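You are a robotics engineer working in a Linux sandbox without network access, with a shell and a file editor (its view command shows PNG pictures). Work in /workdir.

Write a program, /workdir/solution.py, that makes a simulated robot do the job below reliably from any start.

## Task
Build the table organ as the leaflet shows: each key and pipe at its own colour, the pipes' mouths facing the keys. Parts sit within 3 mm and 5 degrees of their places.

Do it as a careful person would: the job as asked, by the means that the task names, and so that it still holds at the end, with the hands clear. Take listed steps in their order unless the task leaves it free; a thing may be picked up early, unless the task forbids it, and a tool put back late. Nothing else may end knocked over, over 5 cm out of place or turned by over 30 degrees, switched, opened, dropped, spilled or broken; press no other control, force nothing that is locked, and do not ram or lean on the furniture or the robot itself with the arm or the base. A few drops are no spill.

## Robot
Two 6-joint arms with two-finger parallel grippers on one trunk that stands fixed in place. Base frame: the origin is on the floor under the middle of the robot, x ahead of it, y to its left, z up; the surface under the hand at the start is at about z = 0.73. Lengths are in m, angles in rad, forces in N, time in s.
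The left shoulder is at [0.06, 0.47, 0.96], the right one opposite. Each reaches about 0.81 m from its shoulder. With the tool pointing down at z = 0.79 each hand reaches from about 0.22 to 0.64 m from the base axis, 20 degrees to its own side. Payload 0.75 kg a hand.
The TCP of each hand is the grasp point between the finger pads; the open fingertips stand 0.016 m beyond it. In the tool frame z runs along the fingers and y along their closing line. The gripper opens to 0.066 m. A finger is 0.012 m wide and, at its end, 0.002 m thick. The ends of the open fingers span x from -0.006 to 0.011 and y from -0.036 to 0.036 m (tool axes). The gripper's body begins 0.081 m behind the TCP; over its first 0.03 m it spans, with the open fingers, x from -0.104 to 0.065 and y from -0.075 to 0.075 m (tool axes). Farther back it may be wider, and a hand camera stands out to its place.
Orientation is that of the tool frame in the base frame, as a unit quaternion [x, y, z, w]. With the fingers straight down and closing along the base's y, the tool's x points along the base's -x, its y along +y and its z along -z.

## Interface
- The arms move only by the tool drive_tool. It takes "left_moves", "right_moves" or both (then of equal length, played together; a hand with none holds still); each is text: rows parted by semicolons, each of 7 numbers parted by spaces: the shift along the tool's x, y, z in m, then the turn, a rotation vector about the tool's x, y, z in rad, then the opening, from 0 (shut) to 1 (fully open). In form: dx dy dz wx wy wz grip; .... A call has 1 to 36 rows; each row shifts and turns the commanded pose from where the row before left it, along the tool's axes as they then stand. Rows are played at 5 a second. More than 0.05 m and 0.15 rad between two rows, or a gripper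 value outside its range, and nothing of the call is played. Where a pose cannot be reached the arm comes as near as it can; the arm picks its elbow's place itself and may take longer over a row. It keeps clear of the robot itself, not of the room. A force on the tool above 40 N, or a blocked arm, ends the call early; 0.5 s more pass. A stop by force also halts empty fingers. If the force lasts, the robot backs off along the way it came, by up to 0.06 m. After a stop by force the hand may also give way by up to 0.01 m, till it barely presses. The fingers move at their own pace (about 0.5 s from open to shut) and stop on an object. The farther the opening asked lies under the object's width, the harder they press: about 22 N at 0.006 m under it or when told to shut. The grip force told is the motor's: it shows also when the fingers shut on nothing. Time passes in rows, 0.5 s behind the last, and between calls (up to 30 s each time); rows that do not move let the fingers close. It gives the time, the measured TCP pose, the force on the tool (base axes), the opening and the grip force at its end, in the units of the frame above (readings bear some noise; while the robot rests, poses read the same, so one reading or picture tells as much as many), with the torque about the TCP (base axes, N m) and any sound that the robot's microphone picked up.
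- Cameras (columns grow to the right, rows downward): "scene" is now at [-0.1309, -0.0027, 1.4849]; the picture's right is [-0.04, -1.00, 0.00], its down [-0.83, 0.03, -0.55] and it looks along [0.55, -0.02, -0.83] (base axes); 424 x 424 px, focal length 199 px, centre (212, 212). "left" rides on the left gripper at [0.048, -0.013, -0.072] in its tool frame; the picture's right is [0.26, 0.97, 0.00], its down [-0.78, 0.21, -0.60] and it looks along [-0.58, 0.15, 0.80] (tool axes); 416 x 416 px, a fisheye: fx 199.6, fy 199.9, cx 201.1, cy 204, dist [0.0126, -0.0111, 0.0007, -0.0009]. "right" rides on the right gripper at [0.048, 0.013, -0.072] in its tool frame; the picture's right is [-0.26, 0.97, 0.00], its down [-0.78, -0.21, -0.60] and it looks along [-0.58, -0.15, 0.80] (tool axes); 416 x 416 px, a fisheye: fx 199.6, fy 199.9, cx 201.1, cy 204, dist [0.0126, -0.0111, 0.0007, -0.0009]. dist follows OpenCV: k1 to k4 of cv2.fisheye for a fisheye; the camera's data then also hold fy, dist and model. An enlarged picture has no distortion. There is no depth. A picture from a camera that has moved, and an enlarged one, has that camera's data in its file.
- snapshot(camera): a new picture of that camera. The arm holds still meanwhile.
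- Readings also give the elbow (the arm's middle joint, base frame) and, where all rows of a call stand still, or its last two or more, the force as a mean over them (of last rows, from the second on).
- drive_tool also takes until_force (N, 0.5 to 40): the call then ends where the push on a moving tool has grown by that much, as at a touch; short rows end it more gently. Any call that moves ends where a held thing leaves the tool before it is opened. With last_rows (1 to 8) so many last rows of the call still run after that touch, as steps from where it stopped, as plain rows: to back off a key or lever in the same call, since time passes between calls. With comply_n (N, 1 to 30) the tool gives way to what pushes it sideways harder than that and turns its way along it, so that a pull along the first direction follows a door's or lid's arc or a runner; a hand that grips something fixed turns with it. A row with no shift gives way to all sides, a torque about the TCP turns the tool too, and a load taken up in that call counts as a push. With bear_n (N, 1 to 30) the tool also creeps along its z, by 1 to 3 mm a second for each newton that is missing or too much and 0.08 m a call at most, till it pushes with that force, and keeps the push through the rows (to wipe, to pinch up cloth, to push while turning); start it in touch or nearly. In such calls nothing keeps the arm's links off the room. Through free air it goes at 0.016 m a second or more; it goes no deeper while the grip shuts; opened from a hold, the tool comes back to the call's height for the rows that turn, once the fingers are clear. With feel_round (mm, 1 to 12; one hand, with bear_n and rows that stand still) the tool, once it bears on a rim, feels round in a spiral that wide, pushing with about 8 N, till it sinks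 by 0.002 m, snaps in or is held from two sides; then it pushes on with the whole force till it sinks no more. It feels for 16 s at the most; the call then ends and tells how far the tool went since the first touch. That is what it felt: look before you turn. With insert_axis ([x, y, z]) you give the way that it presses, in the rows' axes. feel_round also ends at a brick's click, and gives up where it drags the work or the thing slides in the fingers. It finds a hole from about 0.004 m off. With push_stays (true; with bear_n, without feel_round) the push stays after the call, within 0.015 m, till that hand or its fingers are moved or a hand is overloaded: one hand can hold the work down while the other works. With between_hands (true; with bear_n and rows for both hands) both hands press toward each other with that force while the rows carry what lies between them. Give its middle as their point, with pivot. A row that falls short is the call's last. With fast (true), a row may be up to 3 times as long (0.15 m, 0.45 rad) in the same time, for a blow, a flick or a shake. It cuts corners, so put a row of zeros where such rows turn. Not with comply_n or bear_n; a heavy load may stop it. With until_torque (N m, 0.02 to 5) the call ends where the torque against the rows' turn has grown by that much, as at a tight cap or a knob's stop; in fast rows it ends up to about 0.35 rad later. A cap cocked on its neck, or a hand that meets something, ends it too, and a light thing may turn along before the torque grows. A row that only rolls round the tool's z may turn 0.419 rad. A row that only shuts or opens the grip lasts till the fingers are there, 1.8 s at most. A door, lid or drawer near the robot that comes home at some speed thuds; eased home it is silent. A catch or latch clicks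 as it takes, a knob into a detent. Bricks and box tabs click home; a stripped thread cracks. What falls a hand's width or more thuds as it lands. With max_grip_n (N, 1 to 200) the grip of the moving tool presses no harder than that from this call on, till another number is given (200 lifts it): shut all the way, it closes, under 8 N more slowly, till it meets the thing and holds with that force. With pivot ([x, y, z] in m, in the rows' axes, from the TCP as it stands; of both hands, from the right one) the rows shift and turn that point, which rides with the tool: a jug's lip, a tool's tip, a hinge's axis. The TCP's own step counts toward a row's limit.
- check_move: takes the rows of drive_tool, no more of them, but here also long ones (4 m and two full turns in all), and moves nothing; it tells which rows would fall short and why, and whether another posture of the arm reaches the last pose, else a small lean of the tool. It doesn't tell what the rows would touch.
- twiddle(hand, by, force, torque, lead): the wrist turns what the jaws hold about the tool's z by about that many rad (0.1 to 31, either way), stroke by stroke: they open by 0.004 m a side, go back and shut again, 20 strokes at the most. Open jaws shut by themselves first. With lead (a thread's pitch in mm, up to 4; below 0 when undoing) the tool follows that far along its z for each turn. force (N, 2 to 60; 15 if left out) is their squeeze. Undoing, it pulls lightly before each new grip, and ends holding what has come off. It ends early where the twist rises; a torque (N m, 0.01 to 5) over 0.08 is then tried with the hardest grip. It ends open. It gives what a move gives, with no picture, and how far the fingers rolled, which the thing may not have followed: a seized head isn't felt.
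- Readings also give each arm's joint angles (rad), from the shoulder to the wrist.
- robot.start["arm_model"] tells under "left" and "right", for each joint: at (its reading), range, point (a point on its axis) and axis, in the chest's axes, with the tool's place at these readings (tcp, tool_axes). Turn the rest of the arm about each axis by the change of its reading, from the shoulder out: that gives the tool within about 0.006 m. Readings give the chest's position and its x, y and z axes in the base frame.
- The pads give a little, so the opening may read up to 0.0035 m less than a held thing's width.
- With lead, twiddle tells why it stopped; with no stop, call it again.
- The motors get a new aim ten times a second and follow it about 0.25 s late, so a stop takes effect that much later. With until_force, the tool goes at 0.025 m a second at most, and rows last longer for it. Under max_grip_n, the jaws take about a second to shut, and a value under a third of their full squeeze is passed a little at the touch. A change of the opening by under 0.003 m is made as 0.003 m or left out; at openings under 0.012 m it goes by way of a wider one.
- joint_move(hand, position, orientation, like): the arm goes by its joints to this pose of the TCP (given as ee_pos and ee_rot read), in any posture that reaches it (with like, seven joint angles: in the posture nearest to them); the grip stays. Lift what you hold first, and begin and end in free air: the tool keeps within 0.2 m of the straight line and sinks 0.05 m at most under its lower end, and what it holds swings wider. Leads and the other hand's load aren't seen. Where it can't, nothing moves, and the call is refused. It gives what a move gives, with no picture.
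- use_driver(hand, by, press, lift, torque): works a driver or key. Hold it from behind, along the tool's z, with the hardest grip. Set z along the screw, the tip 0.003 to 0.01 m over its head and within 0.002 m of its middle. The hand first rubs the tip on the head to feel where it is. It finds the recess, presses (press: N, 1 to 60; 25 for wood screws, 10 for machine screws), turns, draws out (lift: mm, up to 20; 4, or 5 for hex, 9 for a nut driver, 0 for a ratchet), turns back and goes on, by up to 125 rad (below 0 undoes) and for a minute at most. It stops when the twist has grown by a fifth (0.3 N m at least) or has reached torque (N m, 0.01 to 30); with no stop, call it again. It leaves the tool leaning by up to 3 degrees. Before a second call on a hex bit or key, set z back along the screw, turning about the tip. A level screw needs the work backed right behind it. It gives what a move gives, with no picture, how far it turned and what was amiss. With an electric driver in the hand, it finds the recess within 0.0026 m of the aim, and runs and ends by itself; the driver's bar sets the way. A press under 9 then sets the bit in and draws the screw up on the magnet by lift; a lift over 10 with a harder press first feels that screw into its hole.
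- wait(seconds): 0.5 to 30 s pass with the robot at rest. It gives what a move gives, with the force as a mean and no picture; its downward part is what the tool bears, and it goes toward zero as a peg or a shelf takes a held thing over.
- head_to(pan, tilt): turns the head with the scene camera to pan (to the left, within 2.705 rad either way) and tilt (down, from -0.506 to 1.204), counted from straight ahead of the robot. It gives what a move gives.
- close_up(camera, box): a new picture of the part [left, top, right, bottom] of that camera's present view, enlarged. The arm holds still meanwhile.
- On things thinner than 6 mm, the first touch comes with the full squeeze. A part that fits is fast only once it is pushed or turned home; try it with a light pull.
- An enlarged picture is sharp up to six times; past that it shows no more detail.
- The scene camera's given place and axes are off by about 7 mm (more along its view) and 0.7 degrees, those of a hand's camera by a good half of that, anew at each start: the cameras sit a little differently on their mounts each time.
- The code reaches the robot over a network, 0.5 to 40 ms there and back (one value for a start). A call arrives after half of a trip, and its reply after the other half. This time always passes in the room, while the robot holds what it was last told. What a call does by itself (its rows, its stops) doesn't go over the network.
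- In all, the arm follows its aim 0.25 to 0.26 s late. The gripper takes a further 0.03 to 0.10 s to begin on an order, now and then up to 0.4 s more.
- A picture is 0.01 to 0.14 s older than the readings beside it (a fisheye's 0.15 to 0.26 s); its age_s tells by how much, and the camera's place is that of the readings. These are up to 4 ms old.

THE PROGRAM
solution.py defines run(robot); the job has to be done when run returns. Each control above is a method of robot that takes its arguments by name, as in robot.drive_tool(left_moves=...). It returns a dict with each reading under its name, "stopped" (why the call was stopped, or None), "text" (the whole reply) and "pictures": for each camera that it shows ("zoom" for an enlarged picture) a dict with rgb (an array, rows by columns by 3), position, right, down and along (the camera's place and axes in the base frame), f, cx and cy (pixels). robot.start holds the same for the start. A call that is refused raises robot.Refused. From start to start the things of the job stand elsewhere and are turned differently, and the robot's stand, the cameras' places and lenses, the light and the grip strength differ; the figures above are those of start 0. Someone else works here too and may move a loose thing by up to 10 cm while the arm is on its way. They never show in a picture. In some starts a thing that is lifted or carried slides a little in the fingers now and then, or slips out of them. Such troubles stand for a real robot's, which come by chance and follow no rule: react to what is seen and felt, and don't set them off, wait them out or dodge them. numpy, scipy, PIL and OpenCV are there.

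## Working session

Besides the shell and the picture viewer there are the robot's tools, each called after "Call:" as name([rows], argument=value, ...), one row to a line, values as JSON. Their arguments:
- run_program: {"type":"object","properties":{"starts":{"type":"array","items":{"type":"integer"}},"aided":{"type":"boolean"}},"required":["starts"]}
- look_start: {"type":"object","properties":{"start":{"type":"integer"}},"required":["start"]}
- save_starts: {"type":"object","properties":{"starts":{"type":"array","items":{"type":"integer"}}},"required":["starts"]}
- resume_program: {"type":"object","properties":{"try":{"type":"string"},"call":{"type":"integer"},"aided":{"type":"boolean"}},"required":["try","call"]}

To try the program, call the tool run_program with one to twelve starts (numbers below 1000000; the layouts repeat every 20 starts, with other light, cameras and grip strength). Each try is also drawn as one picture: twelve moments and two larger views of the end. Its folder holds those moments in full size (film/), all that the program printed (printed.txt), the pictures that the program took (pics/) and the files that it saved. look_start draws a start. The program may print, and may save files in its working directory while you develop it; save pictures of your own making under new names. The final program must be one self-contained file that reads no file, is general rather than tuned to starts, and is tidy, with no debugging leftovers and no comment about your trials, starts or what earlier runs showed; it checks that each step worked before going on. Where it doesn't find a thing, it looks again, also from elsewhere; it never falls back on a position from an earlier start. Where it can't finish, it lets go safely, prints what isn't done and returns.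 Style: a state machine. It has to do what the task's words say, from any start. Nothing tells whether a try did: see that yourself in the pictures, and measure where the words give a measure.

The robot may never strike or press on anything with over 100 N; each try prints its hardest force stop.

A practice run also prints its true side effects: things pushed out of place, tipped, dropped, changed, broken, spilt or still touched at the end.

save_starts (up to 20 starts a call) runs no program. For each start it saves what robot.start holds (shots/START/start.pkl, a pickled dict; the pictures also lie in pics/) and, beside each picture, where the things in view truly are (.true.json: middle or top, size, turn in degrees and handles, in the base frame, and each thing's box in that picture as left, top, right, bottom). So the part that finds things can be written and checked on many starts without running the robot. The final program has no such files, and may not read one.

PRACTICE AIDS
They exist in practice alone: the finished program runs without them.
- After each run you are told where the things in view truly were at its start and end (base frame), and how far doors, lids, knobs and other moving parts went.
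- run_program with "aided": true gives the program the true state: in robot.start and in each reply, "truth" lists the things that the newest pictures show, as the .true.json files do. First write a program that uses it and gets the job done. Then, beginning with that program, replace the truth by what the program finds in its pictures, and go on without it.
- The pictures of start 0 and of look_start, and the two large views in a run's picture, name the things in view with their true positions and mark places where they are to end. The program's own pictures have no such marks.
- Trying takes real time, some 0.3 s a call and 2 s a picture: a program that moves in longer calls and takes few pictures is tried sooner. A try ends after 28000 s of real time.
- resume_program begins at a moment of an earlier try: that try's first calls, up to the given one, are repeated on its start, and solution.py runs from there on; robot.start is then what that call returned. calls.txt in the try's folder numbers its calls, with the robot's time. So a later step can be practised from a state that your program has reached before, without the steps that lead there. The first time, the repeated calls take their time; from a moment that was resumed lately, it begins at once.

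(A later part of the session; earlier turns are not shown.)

```bash
cd /workdir && cat parts/30_vision.py parts/40_arm.py
```

```text
# ---------------------------------------------------------------- seeing

def tone(rgb):
    """Two log colour ratios and the log brightness of white-balanced colours."""
    r, g, b = np.moveaxis(np.log(np.asarray(rgb, np.float32) + 0.03), -1, 0)
    return np.stack([r - g, b - (r + g) / 2, (r + g + b) / 3], -1)


PAINT_TONE = tone(np.array([p[0] for p in PAINTS.values()]) / 100)
PAINT_RANGE = np.array([p[1] for p in PAINTS.values()], np.float32)


def likeness(tones, paint, palest=0.6):
    """How well tones agree with a paint (0 to 1). Shade and some paleness are forgiven."""
    u, v, light = np.moveaxis(tones, -1, 0)
    u0, v0, light0 = np.moveaxis(PAINT_TONE[paint], -1, 0)
    du, dv, shade, glare = np.moveaxis(PAINT_RANGE[paint], -1, 0)
    strength = np.clip((u * u0 + v * v0) / (u0 * u0 + v0 * v0 + 1e-6), palest, 1)
    bright = (light - light0) / np.where(light < light0, shade, glare)
    return np.exp(-0.5 * (((u - strength * u0) / du) ** 2 + ((v - strength * v0) / dv) ** 2 + bright ** 2))


def paint_table():
    """For each colour, in steps of 1/32 of white, the paint that it is most like, or -1."""
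    tones = tone(np.moveaxis(np.indices((40, 40, 40)), 0, -1) / 32 + 1 / 64)
    scores = np.array([likeness(tones, p, palest=0.85) for p in range(PAINT["hole"])])
    return np.where(scores.max(0) > 0.15, scores.argmax(0), -1).astype(np.int8)


PAINT_TABLE = paint_table()
BOX_EDGES = np.array([np.roll((a, b, c), k) for k in range(3) for a in (-1, 1) for b in (-1, 1) for c in np.linspace(-1, 1, 9)])


def white_of(rgb):
    """The colour of the lit table and walls in a picture."""
    p = np.asarray(rgb)[::3, ::3].reshape(-1, 3).astype(float)
    top = p.max(1)
    p = p[(top - p.min(1) < 0.25 * top) & (top > 0.5 * np.percentile(top, 95))]
    lo, hi = np.percentile(p.sum(1), [55, 90])
    return np.median(p[(p.sum(1) >= lo) & (p.sum(1) <= hi)], 0)


class View:
    """A white-balanced picture with its lens, and the camera's pose T with its spread cov."""

    def __init__(self, picture, white):
        self.image = cv2.GaussianBlur((np.asarray(picture["rgb"]) / white).astype(np.float32), (0, 0), 0.6)
        self.tones = tone(self.image)
        self.labels = PAINT_TABLE[tuple(np.moveaxis(np.minimum(self.image * 32, 39).astype(int), -1, 0))]
        self.focal = np.array([picture["f"], picture.get("fy", picture["f"])], float)
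        self.centre = np.array([picture["cx"], picture["cy"]], float) - PIXEL_ORIGIN
        self.dist = picture.get("dist")
        axes = np.array([picture["right"], picture["down"], picture["along"]]).T
        self.T = self.read = pose(Rotation.from_matrix(axes).as_matrix(), picture["position"])
        self.cov = spread(8, 0.7)

    def project(self, c):
        if self.dist is None:
            return self.centre + self.focal * c[..., :2] / np.maximum(c[..., 2:], 1e-4)
        r = np.hypot(c[..., 0], c[..., 1]) + 1e-12
        t = np.minimum(np.arctan2(r, c[..., 2]), 1.7)
        t2, k = t * t, self.dist
        scale = t * (1 + t2 * (k[0] + t2 * (k[1] + t2 * (k[2] + t2 * k[3])))) / r
        return self.centre + self.focal * c[..., :2] * scale[..., None]

    def on_level(self, uv, z):
        """Where the rays of pixels meet the level z."""
        ray = (np.asarray(uv) - self.centre) / self.focal
        if self.dist is not None:
            angle = np.minimum(np.linalg.norm(ray, axis=-1, keepdims=True) + 1e-9, 1.4)
            ray = ray * np.tan(angle) / angle
        ray = ray @ self.T[:3, :2].T + self.T[:3, 2]
        return self.T[:3, 3] + ray * (z - self.T[2, 3]) / np.minimum(ray[..., 2:], -0.02)

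    def behind(self, boxes):
        """The pixels that boxes (in the base frame) take up."""
        mask = np.zeros(self.labels.shape, np.uint8)
        for T, half in zip(inv(self.T) @ boxes.T, boxes.half):
            points = apply(T, BOX_EDGES * half)
            points = points[points[:, 2] > 0.15 * np.linalg.norm(points, axis=1)]
            if len(points):
                cv2.fillConvexPoly(mask, cv2.convexHull(self.project(points).round().astype(np.int32)), 1)
        return mask > 0

    def blobs(self, paint, ignore, gap):
        """The pixels of each patch of a paint. Patches that are nearer to each other than gap count as one."""
        mask = cv2.morphologyEx(((self.labels == PAINT[paint]) & ~ignore).astype(np.uint8), cv2.MORPH_OPEN, np.ones((3, 3)))
        _, index, stats, _ = cv2.connectedComponentsWithStats(cv2.dilate(mask, np.ones((gap, gap))))
        index *= mask
        patches = [np.argwhere(index[y:y + h, x:x + w] == k)[:, ::-1] + (x, y) for k, (x, y, w, h, _) in enumerate(stats) if k]
        return [pixels for pixels in patches if len(pixels) >= 12]

    def covers(self, uv, border=4):
        h, w = self.image.shape[:2]
        ok = (uv[..., 0] > border) & (uv[..., 0] < w - border) & (uv[..., 1] > border) & (uv[..., 1] < h - border)
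        if self.dist is not None:
            ok &= np.linalg.norm((uv - self.centre) / self.focal, axis=-1) < FISHEYE_RIM
        return ok

    def sample(self, layer, uv):
        """Interpolated values of a layer at pixels uv (rows by columns by 2)."""
        return cv2.remap(layer, np.ascontiguousarray(uv, np.float32), None, cv2.INTER_LINEAR,
                         borderMode=cv2.BORDER_REPLICATE)


class Outline:
    """The edge points of a shape that a camera sees when the shape is at T in its frame."""

    def __init__(self, view, shape, T, cover, spacing=3.0):
        eye = inv(T)[:3, 3] - shape.points
        eye /= np.linalg.norm(eye, axis=1, keepdims=True)
        facing = np.einsum("nsk,nk->ns", shape.normals, eye)
        c = apply(T, shape.points)
        uv = view.project(c)
        along = view.project(c + 1e-4 * shape.tangents @ T[:3, :3].T) - uv
        pixels = np.linalg.norm(along, axis=1) / 1e-4 * EDGE_STEP
        every = np.maximum(1, np.round(spacing / np.maximum(pixels, 1e-3)))
        keep = (facing.max(1) > 0.15) & view.covers(uv) & (shape.ranks % every == 0) & (c[:, 2] > 0.01)
        keep = np.flatnonzero(keep & ~(shape.smooth & (facing.min(1) > 0.08)))
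        outside = shape.points[keep] + 0.4 * MM * (shape.normals[keep].sum(1) + eye[keep])
        keep = keep[~(shape.boxes.moved(T) + cover).hide(apply(T, outside))]
        main = (facing[keep, 1] > facing[keep, 0]).astype(int)
        self.index = keep
        self.points, self.uv = shape.points[keep], uv[keep]
        self.inner = shape.paints[keep, main]
        self.outer = np.where(facing[keep, 1 - main] > 0.08, shape.paints[keep, 1 - main], -1)
        self.grazing = np.abs(facing[keep, 1 - main] - 0.07) < 0.06
        normal = along[keep, ::-1] * [1, -1]
        normal /= np.linalg.norm(normal, axis=1, keepdims=True) + 1e-12
        into = view.project(c[keep] + 1e-4 * shape.inward[keep, main] @ T[:3, :3].T) - self.uv
        self.normal = normal * -np.sign((normal * into).sum(1))[:, None]

    def agreement(self, inner, outer):
        """How much the tones on the two sides (points along the last axis but one) look like the edge."""
        known = self.outer >= 0
        step = inner - outer
        size = (step ** 2).sum(-1)
        expected = PAINT_TONE[self.inner] - PAINT_TONE[self.outer]
        right_way = ~known | (self.inner == self.outer) | ((step * expected).sum(-1) > 0)
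        beyond = np.where(known, likeness(outer, self.outer), 1 - 0.7 * likeness(outer, self.inner))
        return np.sqrt(likeness(inner, self.inner) * beyond) * right_way * size / (size + 0.02)


class Fit:
    """A shape's pose in a camera's frame, with the information and support that the picture gives."""

    def __init__(self, T, info, stiffness, found, seen):
        self.T, self.info, self.cov, self.found = T, info, np.linalg.inv(info + stiffness), found
        self.share = found / max(seen, 1)


def rough_score(view, shape, T, cover):
    """How much of a shape's outline at T has the right paint just inside it and another outside."""
    line = Outline(view, shape, T, cover, spacing=4.0)
    if len(line.points) < 8:
        return 0.0
    limit = np.array(view.labels.shape[::-1]) - 1
    inner, outer = (view.labels[tuple(np.clip(line.uv + s * line.normal, 0, limit).round().astype(int).T[::-1])] for s in (-3, 5))
    return np.mean((inner == line.inner) * np.where((outer != line.inner) | (line.outer == line.inner), 1.0, 0.4))


def search(view, shape, T, cov, cover, rng):
    """The pose within the spread cov around T whose edges agree best with the picture's colours."""
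    root = np.linalg.cholesky(cov + 1e-14 * np.eye(6))
    best, scale = np.zeros((1, 6)), 1.25
    for count, reach in ((1500, 4.0), (500, 3.0), (400, 2.5), (300, 2.0), (200, 2.0)):
        line = Outline(view, shape, T @ from_twist(root @ best[0]), cover, spacing=6.0)
        if len(line.points) < 8:
            break
        trials = best[rng.integers(len(best), size=count)] + scale * rng.standard_normal((count, 6))
        trials[:len(best)] = best
        xi = trials @ root.T
        turns = T[:3, :3] @ Rotation.from_rotvec(xi[:, 3:]).as_matrix()
        uv = view.project(line.points @ turns.transpose(0, 2, 1) + apply(T, xi[:, :3])[:, None])
        inner, outer = (view.sample(view.tones, uv + s * reach * line.normal) for s in (-1, 1))
        useful = line.inner != line.outer
        score = (line.agreement(inner, outer) * view.covers(uv, 0)) @ useful / max(useful.sum(), 1)
        best = trials[np.argsort(0.002 * (trials ** 2).sum(1) - score)[:12]]
        scale *= 0.42
    return T @ from_twist(root @ best[0])


def edge_offsets(view, line, reach):
    """For each outline point: how far along its normal the picture's edge is, and how sure that is."""
    steps = np.arange(-np.ceil(reach) - 2.5, np.ceil(reach) + 2.51, 0.5)
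    uv = line.uv + steps[:, None, None] * line.normal
    side = line.normal[:, ::-1] * [1, -1]
    profile = sum(view.sample(view.image, uv + s * side) for s in (-1, 0, 1)) / 3
    tones = tone(profile)
    slope = np.linalg.norm(profile[6:-2] - profile[2:-6], axis=-1)
    before, here, after = slope[:-2], slope[1:-1], slope[2:]
    peak = (here >= before) & (here > after) & (here > 0.02)
    offset = steps[5:-5, None] + 0.25 * (before - after) / np.minimum(before - 2 * here + after, -1e-9)
    quality = line.agreement(tones[1:-9], tones[9:-1]) * peak
    pick = (quality * np.exp(-np.minimum(offset / reach, 9) ** 2)).argmax(0)
    n = np.arange(len(pick))
    shaded = (likeness(tones[len(steps) // 2 - 4], BLACK) > 0.4) & (line.inner != BLACK)
    return offset[pick, n], quality[pick, n], shaded


def edge_jacobian(view, line, T):
    """How far each outline point moves along its normal for a small twist of the shape."""
    c = apply(T, line.points)
    uv = view.project(c)
    pull = np.stack([((view.project(c + 1e-6 * a) - uv) * line.normal).sum(1) for a in T[:3, :3].T], 1) / 1e-6
    return np.hstack([pull, np.cross(line.points, pull)])


def refine(view, shape, T, prior, cov, cover, reaches=(4.0, 2.5, 1.5, 1.2)):
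    """Draws a shape's outline onto the picture's edges, held to the pose prior by the spread cov."""
    stiffness = np.linalg.inv(cov + 1e-14 * np.eye(6))
    fit = Fit(T, np.zeros((6, 6)), stiffness, 0, 0)
    for reach in reaches:
        line = Outline(view, shape, T, cover)
        if len(line.points) < 8:
            break
        offset, quality, shaded = edge_offsets(view, line, reach)
        J = edge_jacobian(view, line, T)
        weight = np.clip(2 * quality - 0.2, 0, 1) * np.where(line.grazing, 0.2, 1) / EDGE_NOISE ** 2
        offset = np.where(weight > 0, offset, 0)
        away, xi = to_twist(inv(prior) @ T), np.zeros(6)
        for width in np.geomspace(reach, max(0.3 * reach, 0.45), 5):
            w = weight / (1 + ((offset - J @ xi) / width) ** 2) ** 2
            info = J.T @ (J * w[:, None])
            xi = np.linalg.solve(info + stiffness, J.T @ (w * offset) - stiffness @ away)
        T = T @ from_twist(xi)
        counts = (line.inner != line.outer) & ~shaded
        agree = (quality > 0.2) & (np.abs(offset - J @ xi) < 1.0)
        fit = Fit(T, info, stiffness, int((agree & counts).sum()), int(counts.sum()))
    return fit


def locate(view, shape, T, cov, cover, tries=2):
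    """Finds a shape that is expected at T (camera frame) within the spread cov."""
    fits = [refine(view, shape, T, T, cov, cover)]
    rng = np.random.default_rng(0)
    for _ in range(tries):
        if max(f.share for f in fits) > 0.88:
            break
        fits.append(refine(view, shape, search(view, shape, T, cov, cover, rng), T, cov, cover))
    return max(fits, key=lambda f: f.found * f.share)
# ---------------------------------------------------------------- moving an arm

READING_STEP = 2 * np.pi / 4096
BACKLASH = np.array([1.3, 1.2, 2.0, 4.5, 2.2, 3.5]) * 1e-3
FRICTION = np.array([1.5, 1.1, 2.0, 3.0, 6.0, 3.0]) * 1e-3
FRICTION_PER_LOAD = np.array([0, 1.7, 1.6, 0, 0, 0]) * 1e-3
SAG_PER_LOAD = np.array([0, 2.95, 1.8, 0, 5.0, 0]) * 1e-3
LONGEST_MOVE = np.array([0.7, 0.7, 0.7, 1.0, 0.9, 1.8])
STRAIGHT_WRIST = 0.15
SWEEP = np.array([0.65, 0.65, 0.5, 0.22, 0.25, 0.13])


class Trouble(Exception):
    """A step didn't work."""


def allowed(q, margin=0.0):
    return bool((q > LOWEST - margin).all() and (q < HIGHEST + margin).all())


def partway(a, b, t):
    """Joint angles between two others, kept off the straight wrist, where a pose doesn't tell the two rolls apart."""
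    q = a + (b - a) * t
    q[4] = np.copysign(max(abs(q[4]), STRAIGHT_WRIST), q[4])
    return q


def gravity_load(side, q):
    """Rough torques (N m) that the arm's weight puts on its joints."""
    shoulder, (elbow, wrist, T) = shoulder_of(side), chain(side, q)
    across, forearm = Rz(SIDES[side] * q[0]) @ Y, (wrist - elbow) / FOREARM
    roll = SIDES[side] * forearm
    pitch = Rotation.from_rotvec(q[3] * roll).apply(across)
    joints = ((shoulder, Z), (shoulder, across), (elbow, across), (wrist, roll), (wrist, pitch), (wrist, SIDES[side] * T[:3, 2]))
    weights = ((1, 10, (shoulder + elbow) / 2), (2, 8, (elbow + wrist) / 2), (5, 9, apply(T, (-0.02, 0, -0.12))))
    return np.array([sum(w * np.cross(axis, Z) @ (centre - point) for last, w, centre in weights if j <= last)
                     for j, (point, axis) in enumerate(joints)])


def limb_box(a, b):
    return Boxes([pose(Rotation.align_vectors([b - a], [Z])[0].as_matrix(), (a + b) / 2)],
                 [(0.85 * LIMB_RADIUS, 0.85 * LIMB_RADIUS, np.linalg.norm(b - a) / 2)])


def arm_boxes(side, q, opening):
    elbow, wrist, T = chain(side, q)
    return (HAND_BODY + finger_boxes(opening)).moved(T) + limb_box(shoulder_of(side), elbow) + limb_box(elbow, wrist)


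def arm_room(side, q, points, obstacles, limit):
    """The clearance of the forearm and of points that ride with the tool, also from each other."""
    elbow, wrist, T = chain(side, q)
    bones, along = np.linspace(elbow, wrist, 11), (wrist - elbow) / FOREARM
    outer = apply(T, points[points[:, 2] > -0.146]) - elbow
    aside = np.linalg.norm(outer - np.clip(outer @ along, 0, FOREARM - 0.04)[:, None] * along, axis=1)
    return min(obstacles.clearance(apply(T, points), limit), obstacles.clearance(bones, limit + LIMB_RADIUS) - LIMB_RADIUS,
               3 * (aside.min() - LIMB_RADIUS))


class Arm:
    """One arm. Its joint angles q are the readings plus the calibrated offsets and the gears' play."""

    def __init__(self, robot, side):
        self.robot, self.side = robot, side
        self.mount = CAMERA_MOUNTS[side]
        self.offset, self.play, self.trim = np.zeros(6), np.zeros(6), np.zeros((2, 6))
        self.read = self.command = np.array(robot.start[side + "_joint angles"])[JOINTS] + READING_STEP / 2
        self.opening = self.width = robot.start[side + "_gripper_width"]
        self.way, self.settled = np.zeros(6), True
        self.part = self.grasp = self.planned = None
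        self.learnt_at = self.read

    @property
    def q(self):
        return self.read + self.offset + self.play

    @property
    def T(self):
        return tool_at(self.side, self.q)

    def boxes(self):
        return arm_boxes(self.side, self.q, self.width)

    def points(self):
        """Points of the hand and of what it holds, in the tool frame."""
        load = [apply(inv(self.grasp), self.part.surface)] if self.part else []
        return np.vstack([HAND_POINTS, finger_points(self.width)] + load)

    def note(self, reply):
        read = np.array(reply[self.side + "_joint angles"])[JOINTS] + READING_STEP / 2
        self.play = np.clip(self.play - (read - self.read), -BACKLASH, BACKLASH)
        self.read, self.width = read, reply[self.side + "_gripper_width"]
        if self.part:
            self.part.T = self.T @ inv(self.grasp)
        return reply["stopped"]

    def solve(self, T, like=None):
        """The joint angles for T that are nearest to like, or to the present ones."""
        like = self.q if like is None else like
        found = [q for q in postures(self.side, T) if np.abs(q - like).max() < 1.3 and allowed(q, RESERVE)]
        if not found:
            raise Trouble(f"the {self.side} arm can't reach there")
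        return min(found, key=lambda q: np.abs(q - like).sum())

    def aim(self, q, way):
        """The command that brings the joints to rest at q when each arrives in its direction way."""
        load = gravity_load(self.side, q)
        lead = way * (BACKLASH + FRICTION + FRICTION_PER_LOAD * np.abs(load)) - SAG_PER_LOAD * load
        command = q - self.offset + lead + self.trim[(way > 0).astype(int), range(6)]
        return np.clip(command, LOWEST - 1.3 * RESERVE, HIGHEST + 1.3 * RESERVE)

    def move(self, q, way=None):
        """One move by the joints, toward q."""
        before = self.q
        way = np.where(q > before, 1.0, -1.0) if way is None else way
        command = self.aim(q, way)
        T = tool_at(self.side, command)
        try:
            reply = self.robot.joint_move(hand=self.side, position=T[:3, 3].tolist(), like=np.insert(command, 2, 0).tolist(),
                                          orientation=Rotation.from_matrix(T[:3, :3]).as_quat().tolist())
        except self.robot.Refused as refusal:
            if np.abs(q - before).max() < 0.15:
                raise Trouble(f"a move of the {self.side} arm was refused: {refusal}")
            self.move(partway(before, q, 0.5))
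            return self.move(q)
        self.command, self.way, self.settled = command, way, False
        stopped = self.note(reply)
        if stopped or np.abs(q - self.q).max() > 0.08:
            raise Trouble(f"the {self.side} arm was stopped: {stopped or 'it fell short'}")

    def settle(self):
        if not self.settled:
            self.note(self.robot.wait(seconds=0.5))
            self.settled = True

    def step(self, q, way=None):
        """Moves to q and comes to rest. What a joint misses by is learnt for its next move in that direction."""
        before = self.q
        self.move(q, way)
        self.settle()
        learn = np.flatnonzero(self.way * (self.q - before) > (3e-3 if way is None else -1e-3))
        gain = 0.5 if np.abs(q - self.learnt_at).max() < 0.1 else 0.8
        self.trim[(self.way[learn] > 0).astype(int), learn] += gain * (q - self.q)[learn]
        self.trim, self.learnt_at = np.clip(self.trim, -0.02, 0.02), q

    def follow(self, path):
        for q in path:
            start = self.q
            count = max(1, int(np.ceil(np.abs((q - start) / LONGEST_MOVE).max())))
            for k in range(1, count):
                self.move(partway(start, q, k / count))
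            self.move(q)

    def way_along(self, T, direction):
        """The direction in which each joint turns when the tool goes on from T in a direction."""
        q = self.solve(T)
        return np.where(q > self.solve(shift(*-0.005 * direction) @ T, q), 1.0, -1.0)

    def approach(self, T, direction, way):
        """Comes to T with every joint arriving in its direction way, which makes small corrections exact."""
        q = self.solve(T)
        behind = way * (q - self.q)
        if (behind < np.where(way == self.way, -0.4e-3, 2e-3)).any():
            self.move(self.solve(shift(*-0.004 * direction) @ T, q) - 4e-3 * way)
        self.step(q, way)

    def drive(self, commands, **options):
        """Plays rows through the given joint commands. Returns why the call was stopped, if it was."""
        poses = [tool_at(self.side, self.command)]
        for T in (tool_at(self.side, c) for c in commands):
            last, count = poses[-1], int(max(np.array(apart(poses[-1], T)) / (0.04, 0.12))) + 1
            poses += [between(last, T, k / count) for k in range(1, count + 1)]
        grip = min(self.opening / FULL_OPENING, 1)
        rows = [" ".join(f"{v:.6f}" for v in (*to_twist(inv(A) @ B), grip)) for A, B in zip(poses, poses[1:])]
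        stopped = self.note(self.robot.drive_tool(**{self.side + "_moves": "; ".join(rows)}, **options))
        self.command, self.settled = self.read if stopped else commands[-1], False
        return stopped

    def glide(self, goal, pace=0.012, way=None, **options):
        """A straight move of the tool to goal, by at most pace a row."""
        start, q = self.T, self.q
        distance, angle = apart(start, goal)
        count = int(np.clip(np.ceil(max(distance / pace, angle / 0.08)), 1, 30))
        path = [q] + [q := self.solve(between(start, goal, k / count), q) for k in range(1, count + 1)]
        ways = [np.where(b > a, 1.0, -1.0) if way is None else way for a, b in zip(path, path[1:])]
        self.way = ways[-1]
        return self.drive([self.aim(q, w) for q, w in zip(path, ways[:1] + ways)], **options)

    def grip(self, opening):
        self.opening = min(opening, FULL_OPENING)
        self.drive([self.command] * 2)
```

```bash
cd /workdir && cat parts/50_scene.py parts/60_planning.py
```

```text
# ---------------------------------------------------------------- what is where

HEAD_TILT = 0.9
DECK = Boxes.of(((-0.3, -0.7, 0.772), (0.176, 0.7, 0.835)))
DECK_SHADOW = 0.235
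FIXTURES = Boxes.of(((-1, -2, 0), (2, 2, TABLE)), ((-0.2, -0.07, 0), (-0.06, 0.07, 1.38)), ((-0.22, -0.12, 1.38), (-0.03, 0.12, 1.6)),
                    ((-0.02, 0.39, 0), (0.13, 0.55, 0.96)), ((-0.02, -0.55, 0), (0.13, -0.39, 0.96)))
OVER_STAND = Boxes.of(((-0.105, -0.055, 0), (0.105, 0.055, 0.216)))
ON_TABLE = spread((4, 4, 0.5), (0.3, 0.3, 3))
IN_HAND = spread((1.5, 0.5, 1.5), (0.45, 2.5, 0.45))
SLIPPED = spread((7, 0.7, 7), (0.7, 12, 0.7))
JUST_SEEN = spread(0.5, 0.1)
HAND_ERROR = spread(2.5, 0.6)
FIT_FLOOR = spread(0.12, 0.05)
ROUGHLY = spread((8, 8, 0.5), (0.3, 0.3, 8))
ASKEW = spread(7, 10)
WOODS = ("oak", "pine")


def upright(cov, T):
    """A spread along the base's axes, expressed in the frame of a thing at T."""
    return carried(cov, pose(T[:3, :3]))


def guesses(view, thing, rests, level, ignore):
    """Resting poses that put the thing's paint on a patch of that paint in the picture, the likeliest first."""
    found, cover = [], DECK.moved(inv(view.T))
    for rest in rests:
        mark = apply(rest.T, rest.mark)
        for pixels in view.blobs(rest.paint, ignore[rest.paint in WOODS], 15 if rest.paint == "oak" else 1):
            points = view.on_level(pixels[::1 + len(pixels) // 600], level + mark[2])[:, :2]
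            middle, (sizes, axes) = points.mean(0), np.linalg.eigh(np.cov(points.T))
            if not 0.5 < np.sqrt(12 * sizes[1]) / rest.length < 1.6 or np.linalg.norm(middle) > 1.1:
                continue
            if rest.axis is None:
                toward = view.T[:2, 3] - middle
                yaws = np.arctan2(toward[0], -toward[1]) + np.arange(-60, 61, 15) * DEG
            else:
                axis = rest.T[:3, :3] @ rest.axis
                yaws = np.arctan2(axes[1, 1], axes[0, 1]) - np.arctan2(axis[1], axis[0]) + np.array([0, np.pi])
            slips = [(-back, 0) for back in ((0, 4, 8, 12) if points[:, 0].min() < DECK_SHADOW else (0,))]
            if rest.paint == "oak":
                yaws, slips = yaws[0] + np.arange(-15, 16, 5) * DEG, list(product(range(-16, 33, 8), range(-20, 21, 10)))
            poses = [flat(*middle + np.array(slip) * MM, level, yaw) @ shift(*-mark[:2]) @ rest.T for yaw in yaws for slip in slips]
            found += sorted(((rough_score(view, thing.shape, inv(view.T) @ T, cover), T) for T in poses), key=lambda g: -g[0])[:2]
    return [T for score, T in sorted(found, key=lambda g: -g[0]) if score > 0.12]


class Scene:
    """The robot's picture of the table, and the cameras that keep it true."""

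    def __init__(self, robot):
        self.robot = robot
        self.arms = [Arm(robot, side) for side in SIDES]
        self.chest, self.stand, self.parts = make_chest(), make_stand(), make_parts()
        self.clutter = Boxes.of(((0.25, -0.7, TABLE), (0.9, 0.7, 0.96)))
        self.white = {name: white_of(picture["rgb"]) for name, picture in robot.start["pictures"].items()}
        self.head, self.head_error, self.calibrated = None, np.eye(4), False
        for arm in self.arms:
            self.fit_mount(arm, View(robot.start["pictures"][arm.side], self.white[arm.side]))

    def fit_mount(self, arm, view):
        """Finds how a hand's camera sits from where it sees the fingers."""
        T = inv(CAMERA_MOUNTS[arm.side])
        fit = locate(view, finger_outline(arm.width), T, carried(spread((2.3, 2.3, 5), 0.25), T), Boxes(), tries=4)
        if fit.share > 0.7:
            arm.mount = inv(fit.T)

    def fit_offsets(self, sights, head_sight=None):
        """Fits the joints' offsets, the head camera's error and the chest's pose to views of the chest."""
        start = levelled(self.chest.T, TABLE + CHEST_HEIGHT * MM)
        prior = np.r_[np.tile((0.014, 0.018, 0.018, 0.035, 0.035, 0.035), 2), 0.005, 0.005, 0.008, [0.007] * 3, 0.03, 0.03, 0.05]

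        def misfit(camera, chest, seen, cov):
            return np.linalg.solve(np.linalg.cholesky(cov + FIT_FLOOR), to_twist(inv(camera @ seen) @ chest))

        def residuals(x):
            chest, out = start @ flat(x[18], x[19], 0, x[20]), [x / prior]
            for arm, q, seen, cov in sights:
                camera = tool_at(arm.side, q + x[:12].reshape(2, 6)[self.arms.index(arm)]) @ arm.mount
                out.append(misfit(camera, chest, seen, cov + carried(spread(1.1, 0.3), seen)))
            if head_sight:
                out.append(misfit(head_sight[0] @ from_twist(x[12:18]), chest, *head_sight[1:]))
            return np.concatenate(out)

        x = least_squares(residuals, np.zeros(21), x_scale=prior, loss="soft_l1", f_scale=2.5, max_nfev=8).x
        for arm, offset in zip(self.arms, x[:12].reshape(2, 6)):
            arm.offset = offset
        if head_sight:
            self.head_error, self.calibrated = from_twist(x[12:18]), True
            self.chest.T = start @ flat(x[18], x[19], 0, x[20])

    def other(self, arm):
        return self.arms[arm is self.arms[0]]

    def solids(self, *but):
        """The boxes of all known things, both arms and the robot's deck."""
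        return sum((t.boxes() for t in [self.chest, self.stand] + self.parts + self.arms if t not in but), DECK)

    def obstacles(self, *but):
        """Also the clutter, and the room over the stand while a pipe hasn't been found."""
        unseen = self.stand.T is not None and any(p.kind == "pipe" and p.T is None and not p.handled for p in self.parts)
        return FIXTURES + self.clutter + self.solids(*but) + (OVER_STAND.moved(self.stand.T) if unseen else Boxes())

    def put(self, thing, T):
        """Records a pose. What is seated on the chest goes with it."""
        thing.T = T
        for part in self.parts:
            if part.seat is not None and thing is self.chest:
                part.T = None if T is None else T @ part.seat

    def hand_view(self, arm):
        arm.settle()
        view = View(self.robot.snapshot(camera=arm.side)["pictures"][arm.side], self.white[arm.side])
        view.T, view.cov = arm.T @ arm.mount, HAND_ERROR
        return view

    def aim_head(self):
        self.robot.head_to(pan=0.0, tilt=HEAD_TILT)
        self.robot.wait(seconds=0.5)
        self.head = View(self.robot.snapshot(camera="scene")["pictures"]["scene"], self.white["scene"])

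    def head_picture(self, box):
        for arm in self.arms:
            arm.settle()
        return self.robot.close_up(camera="scene", box=[int(v) for v in box])["pictures"]["zoom"]

    def from_head(self, picture):
        view = View(picture, self.white["scene"])
        view.T, view.cov = view.read @ self.head_error, spread(1.5, 0.15) if self.calibrated else view.cov
        return view

    def head_view(self, points):
        """An enlarged picture of the head camera that shows the points."""
        uv = self.head.project(apply(inv(self.head.read @ self.head_error), points))
        size = int(np.clip(np.ptp(uv, axis=0).max() + 10, 70, 300))
        corner = np.clip((uv.min(0) + uv.max(0) - size) / 2, 0, self.head.image.shape[0] - size).astype(int)
        return self.from_head(self.head_picture([*corner, *corner + size]))

    def overview(self):
        """The whole table in three enlarged pictures side by side."""
        size = min(int(0.64 * self.head.focal[0]), self.head.image.shape[1] // 3)
        left, top = np.round(self.head.centre - (1.5 * size, 0.48 * size))
        tiles = [self.head_picture([left + k * size, top, left + (k + 1) * size, top + size]) for k in range(3)]
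        return self.from_head({**tiles[0], "rgb": np.hstack([tile["rgb"] for tile in tiles])})

    def cover(self, view, thing):
        """What may hide a thing from a camera, in that camera's frame."""
        cover = self.solids(thing).moved(inv(view.T))
        return cover.only(cover.distances(np.zeros(3)) > 0.014)

    def measure(self, view, thing, cov, T=None, least=0.5, in_hand=False):
        """Fits a thing that is expected at T (else where it was last seen). The fit's pose is in the base frame."""
        seen_at = inv(view.T) @ (thing.T if T is None else T)
        fit = locate(view, thing.shape, seen_at, cov if in_hand else cov + carried(view.cov, seen_at), self.cover(view, thing))
        fit.T = view.T @ fit.T
        return fit if fit.share >= least and fit.found >= 20 else None

    def in_sight(self, view, thing):
        line = Outline(view, thing.shape, inv(view.T) @ thing.T, self.cover(view, thing))
        return (line.inner != line.outer).sum() > 35

    def find(self, view, thing, fallen=False):
        """Searches a whole picture for a thing as it is laid out on the table, or else as it may have fallen."""
        robot = view.behind(DECK.grown(0.003) + self.arms[0].boxes() + self.arms[1].boxes())
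        ignore = robot, robot | view.behind(sum((p.boxes() for p in self.parts if p.kind != "key"), Boxes()).grown(0.002))
        ways = [(thing.rests, TABLE, ROUGHLY)]
        if fallen:
            ways += [(thing.falls, TABLE, ROUGHLY + spread(1, 2))]
            ways += [(thing.rests + thing.falls, TABLE + level * MM, ASKEW) for level in (10, 40, CHEST_HEIGHT + 8)]
        best = None
        for rests, level, cov in ways:
            for T in guesses(view, thing, rests, level, ignore)[:4]:
                fit = self.measure(view, thing, upright(cov, T), T)
                if fit and (best is None or fit.share > best.share + 0.03):
                    best = fit
                if best and best.share > (0.88 if fallen else 0.75):
                    return best
        return best

    def loose(self):
        """The things that stand by themselves, in the order in which they hide each other."""
        parts = [p for p in self.parts if p.seat is None and all(arm.part is not p for arm in self.arms)]
        return [self.chest] + sorted(parts, key=lambda p: p.kind == "pipe" and p.surface[:, 2].max()) + [self.stand]

    def missing(self):
        return [thing for thing in self.loose() if thing.T is None]

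    def check(self, view):
        """Forgets the poses of loose things that the view shows to be gone."""
        for thing in self.loose():
            if thing.T is not None and self.in_sight(view, thing):
                fit = self.measure(view, thing, upright(ON_TABLE, thing.T))
                self.put(thing, fit.T if fit else None)

    def search(self, view):
        """Looks for the things whose poses aren't known."""
        for fallen in (False, True):
            for thing in self.missing():
                fit = self.find(view, thing, fallen) if thing.handled or not fallen else None
                if fit and (fit.share > 0.75 or fallen or not thing.handled):
                    self.put(thing, fit.T)

    def mark_clutter(self, view):
        """Whatever else shows at the back of the table (the leaflet, say) counts as a tall obstacle."""
        light = view.tones[..., 2]
        marked = (cv2.morphologyEx(light, cv2.MORPH_BLACKHAT, np.ones((7, 7))) > 0.13) | (np.abs(view.tones[..., 0]) > 0.25)
        marked &= ~view.behind(self.solids().grown(0.012))
        feet = view.on_level(np.argwhere(marked)[:, ::-1], TABLE)
        feet = feet[(feet[:, 0] > 0.5) & (feet[:, 0] < 0.85) & (np.abs(feet[:, 1]) < 0.6)]
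        self.clutter = Boxes()
        for y in np.arange(-0.6, 0.6, 0.03):
            xs = np.sort(feet[(feet[:, 1] >= y) & (feet[:, 1] < y + 0.03), 0])
            if len(xs) > 12:
                self.clutter += Boxes.of(*[((xs[4] + back, y, TABLE), (xs[4] + 0.15, y + 0.03, TABLE + top))
                                           for back, top in ((0, 0.08), (0.015, 0.16), (0.03, 0.26))])
# ---------------------------------------------------------------- planning

STAND_OFF = 0.05
HOVER = 0.022
PICK_GAPS = (0.016, 0.011, 0.007)
RELEASE_GAP = 0.006
SWAP_GAP = 0.014
SWAP_COST = 1.5
PARKING = (0.25, 0.62, 1.12)


def strain(q):
    """How awkward a posture is: a stretched elbow, a straight wrist, a joint near its limit."""
    tight = np.maximum(0, np.maximum(q - HIGHEST, LOWEST - q) + 0.2)
    return 5 * max(0, 0.95 - q[2]) ** 2 + 12 * max(0, 0.55 - abs(q[4])) ** 2 + 8 * (tight ** 2).sum()


def posture_for(side, poses):
    """The least strained joint angles for a row of nearby poses, with their strain; or None."""
    best = None
    rows = [postures(side, poses[0])]
    if not any(allowed(q) for q in rows[0]):
        return None
    rows += [postures(side, T) for T in poses[1:]]
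    for qs in zip(*rows):
        if all(allowed(q) and abs(q[4]) > 0.25 and np.abs(q - qs[0]).max() < 0.8 for q in qs):
            cost = max(strain(q) for q in qs)
            if best is None or cost < best[0]:
                best = cost, qs
    return best


def backed(T, distance=STAND_OFF):
    return T @ shift(z=-distance)


class Hold:
    """An arm's grasp of a part that is at the pose T. Postures: at the part, backed off from it, and raised with it."""

    def __init__(self, arm, grasp, T, qs, gap, cost):
        self.arm, self.grasp, self.T, self.qs, self.gap, self.cost = arm, grasp, T, qs, gap, cost


def holds(arms, grasps, T, obstacles, gaps, lift):
    """The ways in which the arms can hold a part at T, come and go, and raise it by lift."""
    found = []
    for grasp in grasps:
        tool = T @ grasp.T
        reach = [(arm, posture_for(arm.side, [tool, backed(tool), raised(tool, lift)])) for arm in arms]
        reach = [(arm, *best) for arm, best in reach if best]
        if not reach:
            continue
        rooms = (obstacles.clearance(apply(tool, finger_points(grasp.width + gap)), 0.004) for gap in gaps)
        gap, finger_room = next(((gap, room) for gap, room in zip(gaps, rooms) if room > 0.4 * MM), (None, 0))
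        for arm, cost, qs in reach if gap else ():
            room = min(arm_room(arm.side, q, HAND_POINTS, obstacles, 0.025) for q in qs)
            if room > 0.006:
                tightness = (1 - room / 0.025) ** 2 + 0.5 * (1 - finger_room / 0.004) ** 2 + 0.4 * gaps.index(gap)
                found.append(Hold(arm, grasp, T, qs, gap, cost + tightness + grasp.cost / 2))
    return sorted(found, key=lambda h: h.cost)


def lift_for(part):
    return 0.055 if part.kind == "pipe" else 0.045


class Planner:
    """Chooses grasps, hand-overs and paths."""

    def __init__(self, scene):
        self.scene = scene
        self.rng = np.random.default_rng(1)
        self.lenses = {side: View(scene.robot.start["pictures"][side], scene.white[side]) for side in SIDES}

    def still(self, *but):
        return self.scene.obstacles(*self.scene.arms, *but)

    def picks(self, part):
        grasps = part.grasps + (part.spare if tilt_of(part.T) > 30 * DEG else [])
        return holds(self.scene.arms, grasps, part.T, self.still(part), PICK_GAPS, lift_for(part))

    def places(self, part, arms, grasps):
        found = [hold for home in part.homes for hold in
                 holds(arms, grasps, self.scene.chest.T @ home, self.still(part), (RELEASE_GAP,), part.depth + HOVER)]
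        for hold in found:
            hold.cost += np.log1p((self.blur(part, hold) / MM) ** 2)
        return sorted(found, key=lambda h: h.cost)

    def blur(self, part, hold):
        """How badly the hand's camera can tell where the held part's feet are on the chest."""
        side, chest = hold.arm.side, self.scene.chest
        tool = inv(CAMERA_MOUNTS[side])
        held = tool @ inv(hold.grasp.T)
        base = held @ inv(raised(hold.T, part.depth)) @ chest.T
        fingers = finger_boxes(hold.grasp.width).moved(tool)
        cov = 0
        for shape, T, prior, cover in ((part.shape, held, carried(IN_HAND, inv(hold.grasp.T)), fingers),
                                       (chest.shape, base, carried(HAND_ERROR, base), fingers + part.shape.boxes.moved(held))):
            line = Outline(self.lenses[side], shape, T, cover, spacing=9.0)
            J = edge_jacobian(self.lenses[side], line, T)[line.inner != line.outer]
            cov += carried(np.linalg.inv(J.T @ J / EDGE_NOISE ** 2 + np.linalg.inv(prior)), inv(T) @ held)
        return max(np.sqrt(np.trace(carried(cov, shift(*foot))[:2, :2])) for foot in part.feet)

    def swap(self, part, giver, given, taker, taken):
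        """Where two arms can hold a part at once with these grasps: the giver's and the taker's Hold, or None."""
        relative = inv(given.T) @ taken.T
        closed = HAND_BODY.grown(0.012) + finger_boxes(given.width + SWAP_GAP)
        points = np.vstack([finger_points(taken.width + SWAP_GAP), HAND_POINTS])
        room = min(closed.clearance(apply(T, points), 0.02) for T in (relative, backed(relative, 0.03), shift(z=0.03) @ relative))
        if room < 0.009:
            return None
        middle = (given.T[:3, 3] + taken.T[:3, 3]) / 2
        inward = [np.array([0.3, 0.8 * SIDES[arm.side], -0.5]) for arm in (giver, taker)]
        facing = Rotation.align_vectors(inward, [given.T[:3, 2], taken.T[:3, 2]])[0]
        obstacles, found = self.still(part), []
        for _ in range(60):
            R = (Rotation.from_rotvec(self.rng.normal(0, (0.3, 0.7, 0.3))) * facing).as_matrix()
            T = pose(R, self.rng.uniform((0.32, -0.12, 0.93), (0.45, 0.12, 1.12)) - R @ middle)
            both = [posture_for(arm.side, [T @ g.T, backed(T @ g.T, 0.06)]) for arm, g in ((giver, given), (taker, taken))]
            if None not in both:
                found.append((both[0][0] + both[1][0] + 3 * (apply(T, middle)[2] - 0.93), T, both[0][1], both[1][1]))
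        for cost, T, mine, theirs in sorted(found, key=lambda f: f[0])[:12]:
            limbs = arm_boxes(giver.side, mine[0], given.width).only(slice(-2, None))
            if (obstacles.clearance(apply(T, part.surface)) > 0.035
                    and all(arm_room(giver.side, q, HAND_POINTS, obstacles, 0.04) > 0.035 for q in mine)
                    and all(arm_room(taker.side, q, HAND_POINTS, obstacles + limbs, 0.04) > 0.035 for q in theirs)):
                cost += 1 - room / 0.02 + taken.cost / 2
                return Hold(giver, given, T, mine, SWAP_GAP, cost), Hold(taker, taken, T, theirs, SWAP_GAP, 0)
        return None

    def swap_toward(self, part, starts, ends):
        """The cheapest pair of a start and an end on different arms with a hand-over between them."""
        pairs = sorted(((a.cost + b.cost, a, b) for a in starts for b in ends if a.arm is not b.arm), key=lambda p: p[0])
        best = None
        for cost, a, b in pairs[:1500]:
            if best and cost > best[0] - 0.5:
                break
            meeting = self.swap(part, a.arm, a.grasp.square, b.arm, b.grasp)
            if meeting and (best is None or cost + meeting[0].cost < best[0]):
                best = cost + meeting[0].cost, a, meeting
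        return best

    def first_hold(self, part):
        """How to pick a part up so that it gets to its place most easily."""
        picks, places = self.picks(part), self.places(part, self.scene.arms, part.square)
        if not picks or not places:
            raise Trouble(f"no hand can reach {'the place of ' if picks else ''}the {part.name}")
        direct = [(a.cost + b.cost, a) for a in picks for b in places if a.arm is b.arm and a.grasp.square is b.grasp]
        best = min(direct, key=lambda d: d[0], default=(np.inf, picks[0]))
        if best[0] > picks[0].cost + places[0].cost + SWAP_COST:
            swap = self.swap_toward(part, picks, places)
            if swap and swap[0] + SWAP_COST < best[0]:
                best = swap
        return best[1]

    def next_holds(self, arm):
        """For a held part: its Hold at its place, or else the two Holds of a hand-over."""
        part, taker = arm.part, self.scene.other(arm)
        now = Hold(arm, Grasp(arm.grasp, arm.width), part.T, None, 0, 0)
        direct = self.places(part, [arm], [now.grasp])
        if direct and direct[0].cost < 2.5:
            return direct[:1]
        swap = self.swap_toward(part, [now], self.places(part, [taker], part.square))
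        if direct and (not swap or direct[0].cost < swap[0] + SWAP_COST + 0.5):
            return direct[:1]
        if not swap:
            ends = self.places(part, [arm], part.square)[:6]
            for grasp in sorted(part.square, key=lambda g: g.cost) if ends else ():
                meeting = self.swap(part, arm, now.grasp, taker, grasp)
                if meeting and any(self.swap(part, taker, grasp, arm, end.grasp) for end in ends):
                    return meeting
            raise Trouble(f"the {part.name} can't be taken to its place as it is held")
        return swap[2]

    def route(self, arm, goal):
        """Joint angles by which an arm and its load get to goal without touching anything."""
        obstacles, points, start = self.scene.obstacles(arm, arm.part), arm.points(), arm.q
        ends = [(q, arm_room(arm.side, q, points, obstacles, 0.04)) for q in (start, goal)]

        def length(path):
            return (np.abs(np.diff(path, axis=0)) @ SWEEP).sum()

        def free(a, b):
            for t in self.rng.permutation(np.linspace(0, 1, int(length([a, b]) / 0.025) + 3)):
                q = a + t * (b - a)
                needed = min(0.03, *(min(room, 0.6 * room) + 0.12 * length([q, end]) - 1e-4 for end, room in ends))
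                if arm_room(arm.side, q, points, obstacles, 0.035) < needed:
                    return False
            return True

        def exits(q):
            T = tool_at(arm.side, q)
            vias = [v for P in (raised(T, 0.05), backed(T, 0.07), raised(backed(T), 0.08), shift(-0.04, 0, 0.17) @ T)
                    for v in postures(arm.side, P) if allowed(v, RESERVE) and np.abs(v - q).max() < 1.2 and abs(v[4]) > STRAIGHT_WRIST]
            return [[]] + [[v] for v in vias if free(q, v)]

        if free(start, goal):
            return [goal]
        outs, ins = [[start] + e for e in exits(start)], [e + [goal] for e in exits(goal)]
        for a, b in sorted(((a, b) for a in outs for b in ins), key=lambda p: length(p[0] + p[1])):
            if free(a[-1], b[0]):
                return a[1:] + b
        for attempt in range(150):
            via = start + self.rng.uniform(0.1, 0.9, 6) * (goal - start) + self.rng.normal(0, 0.15 + attempt / 200, 6)
            via = partway(start, np.clip(via - (0, 0.3, 0, 0, 0, 0), LOWEST, HIGHEST), 1)
            a = next((a for a in outs[::-1] if free(a[-1], via)), None)
            b = a and next((b for b in ins[::-1] if free(via, b[0])), None)
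            if b:
                return a[1:] + [via] + b
        raise Trouble(f"the {arm.side} arm finds no free way")

    def viewpoint(self, arm, target, tilt, roll, distance):
        """A free posture from which a hand's camera sees a point beside the fingers, or None."""
        heading = np.arctan2(*(target - shoulder_of(arm.side))[1::-1])
        obstacles = self.scene.obstacles(arm)
        for more_tilt, farther in ((0, 0), (12, 0), (0, 0.05), (12, 0.05), (24, 0.05), (12, 0.11), (24, 0.11), (36, 0.11)):
            R = Rz(heading) @ Ry(-(tilt + more_tilt) * DEG) @ DOWN @ Rz(roll * DEG)
            eye = target - (distance + farther) * R @ (-0.3, 0, 0.95)
            best = posture_for(arm.side, [pose(R, eye - R @ arm.mount[:3, 3])])
            if best and arm_room(arm.side, best[1][0], arm.points(), obstacles, 0.05) > 0.045:
                return best[1][0]
        return None
```

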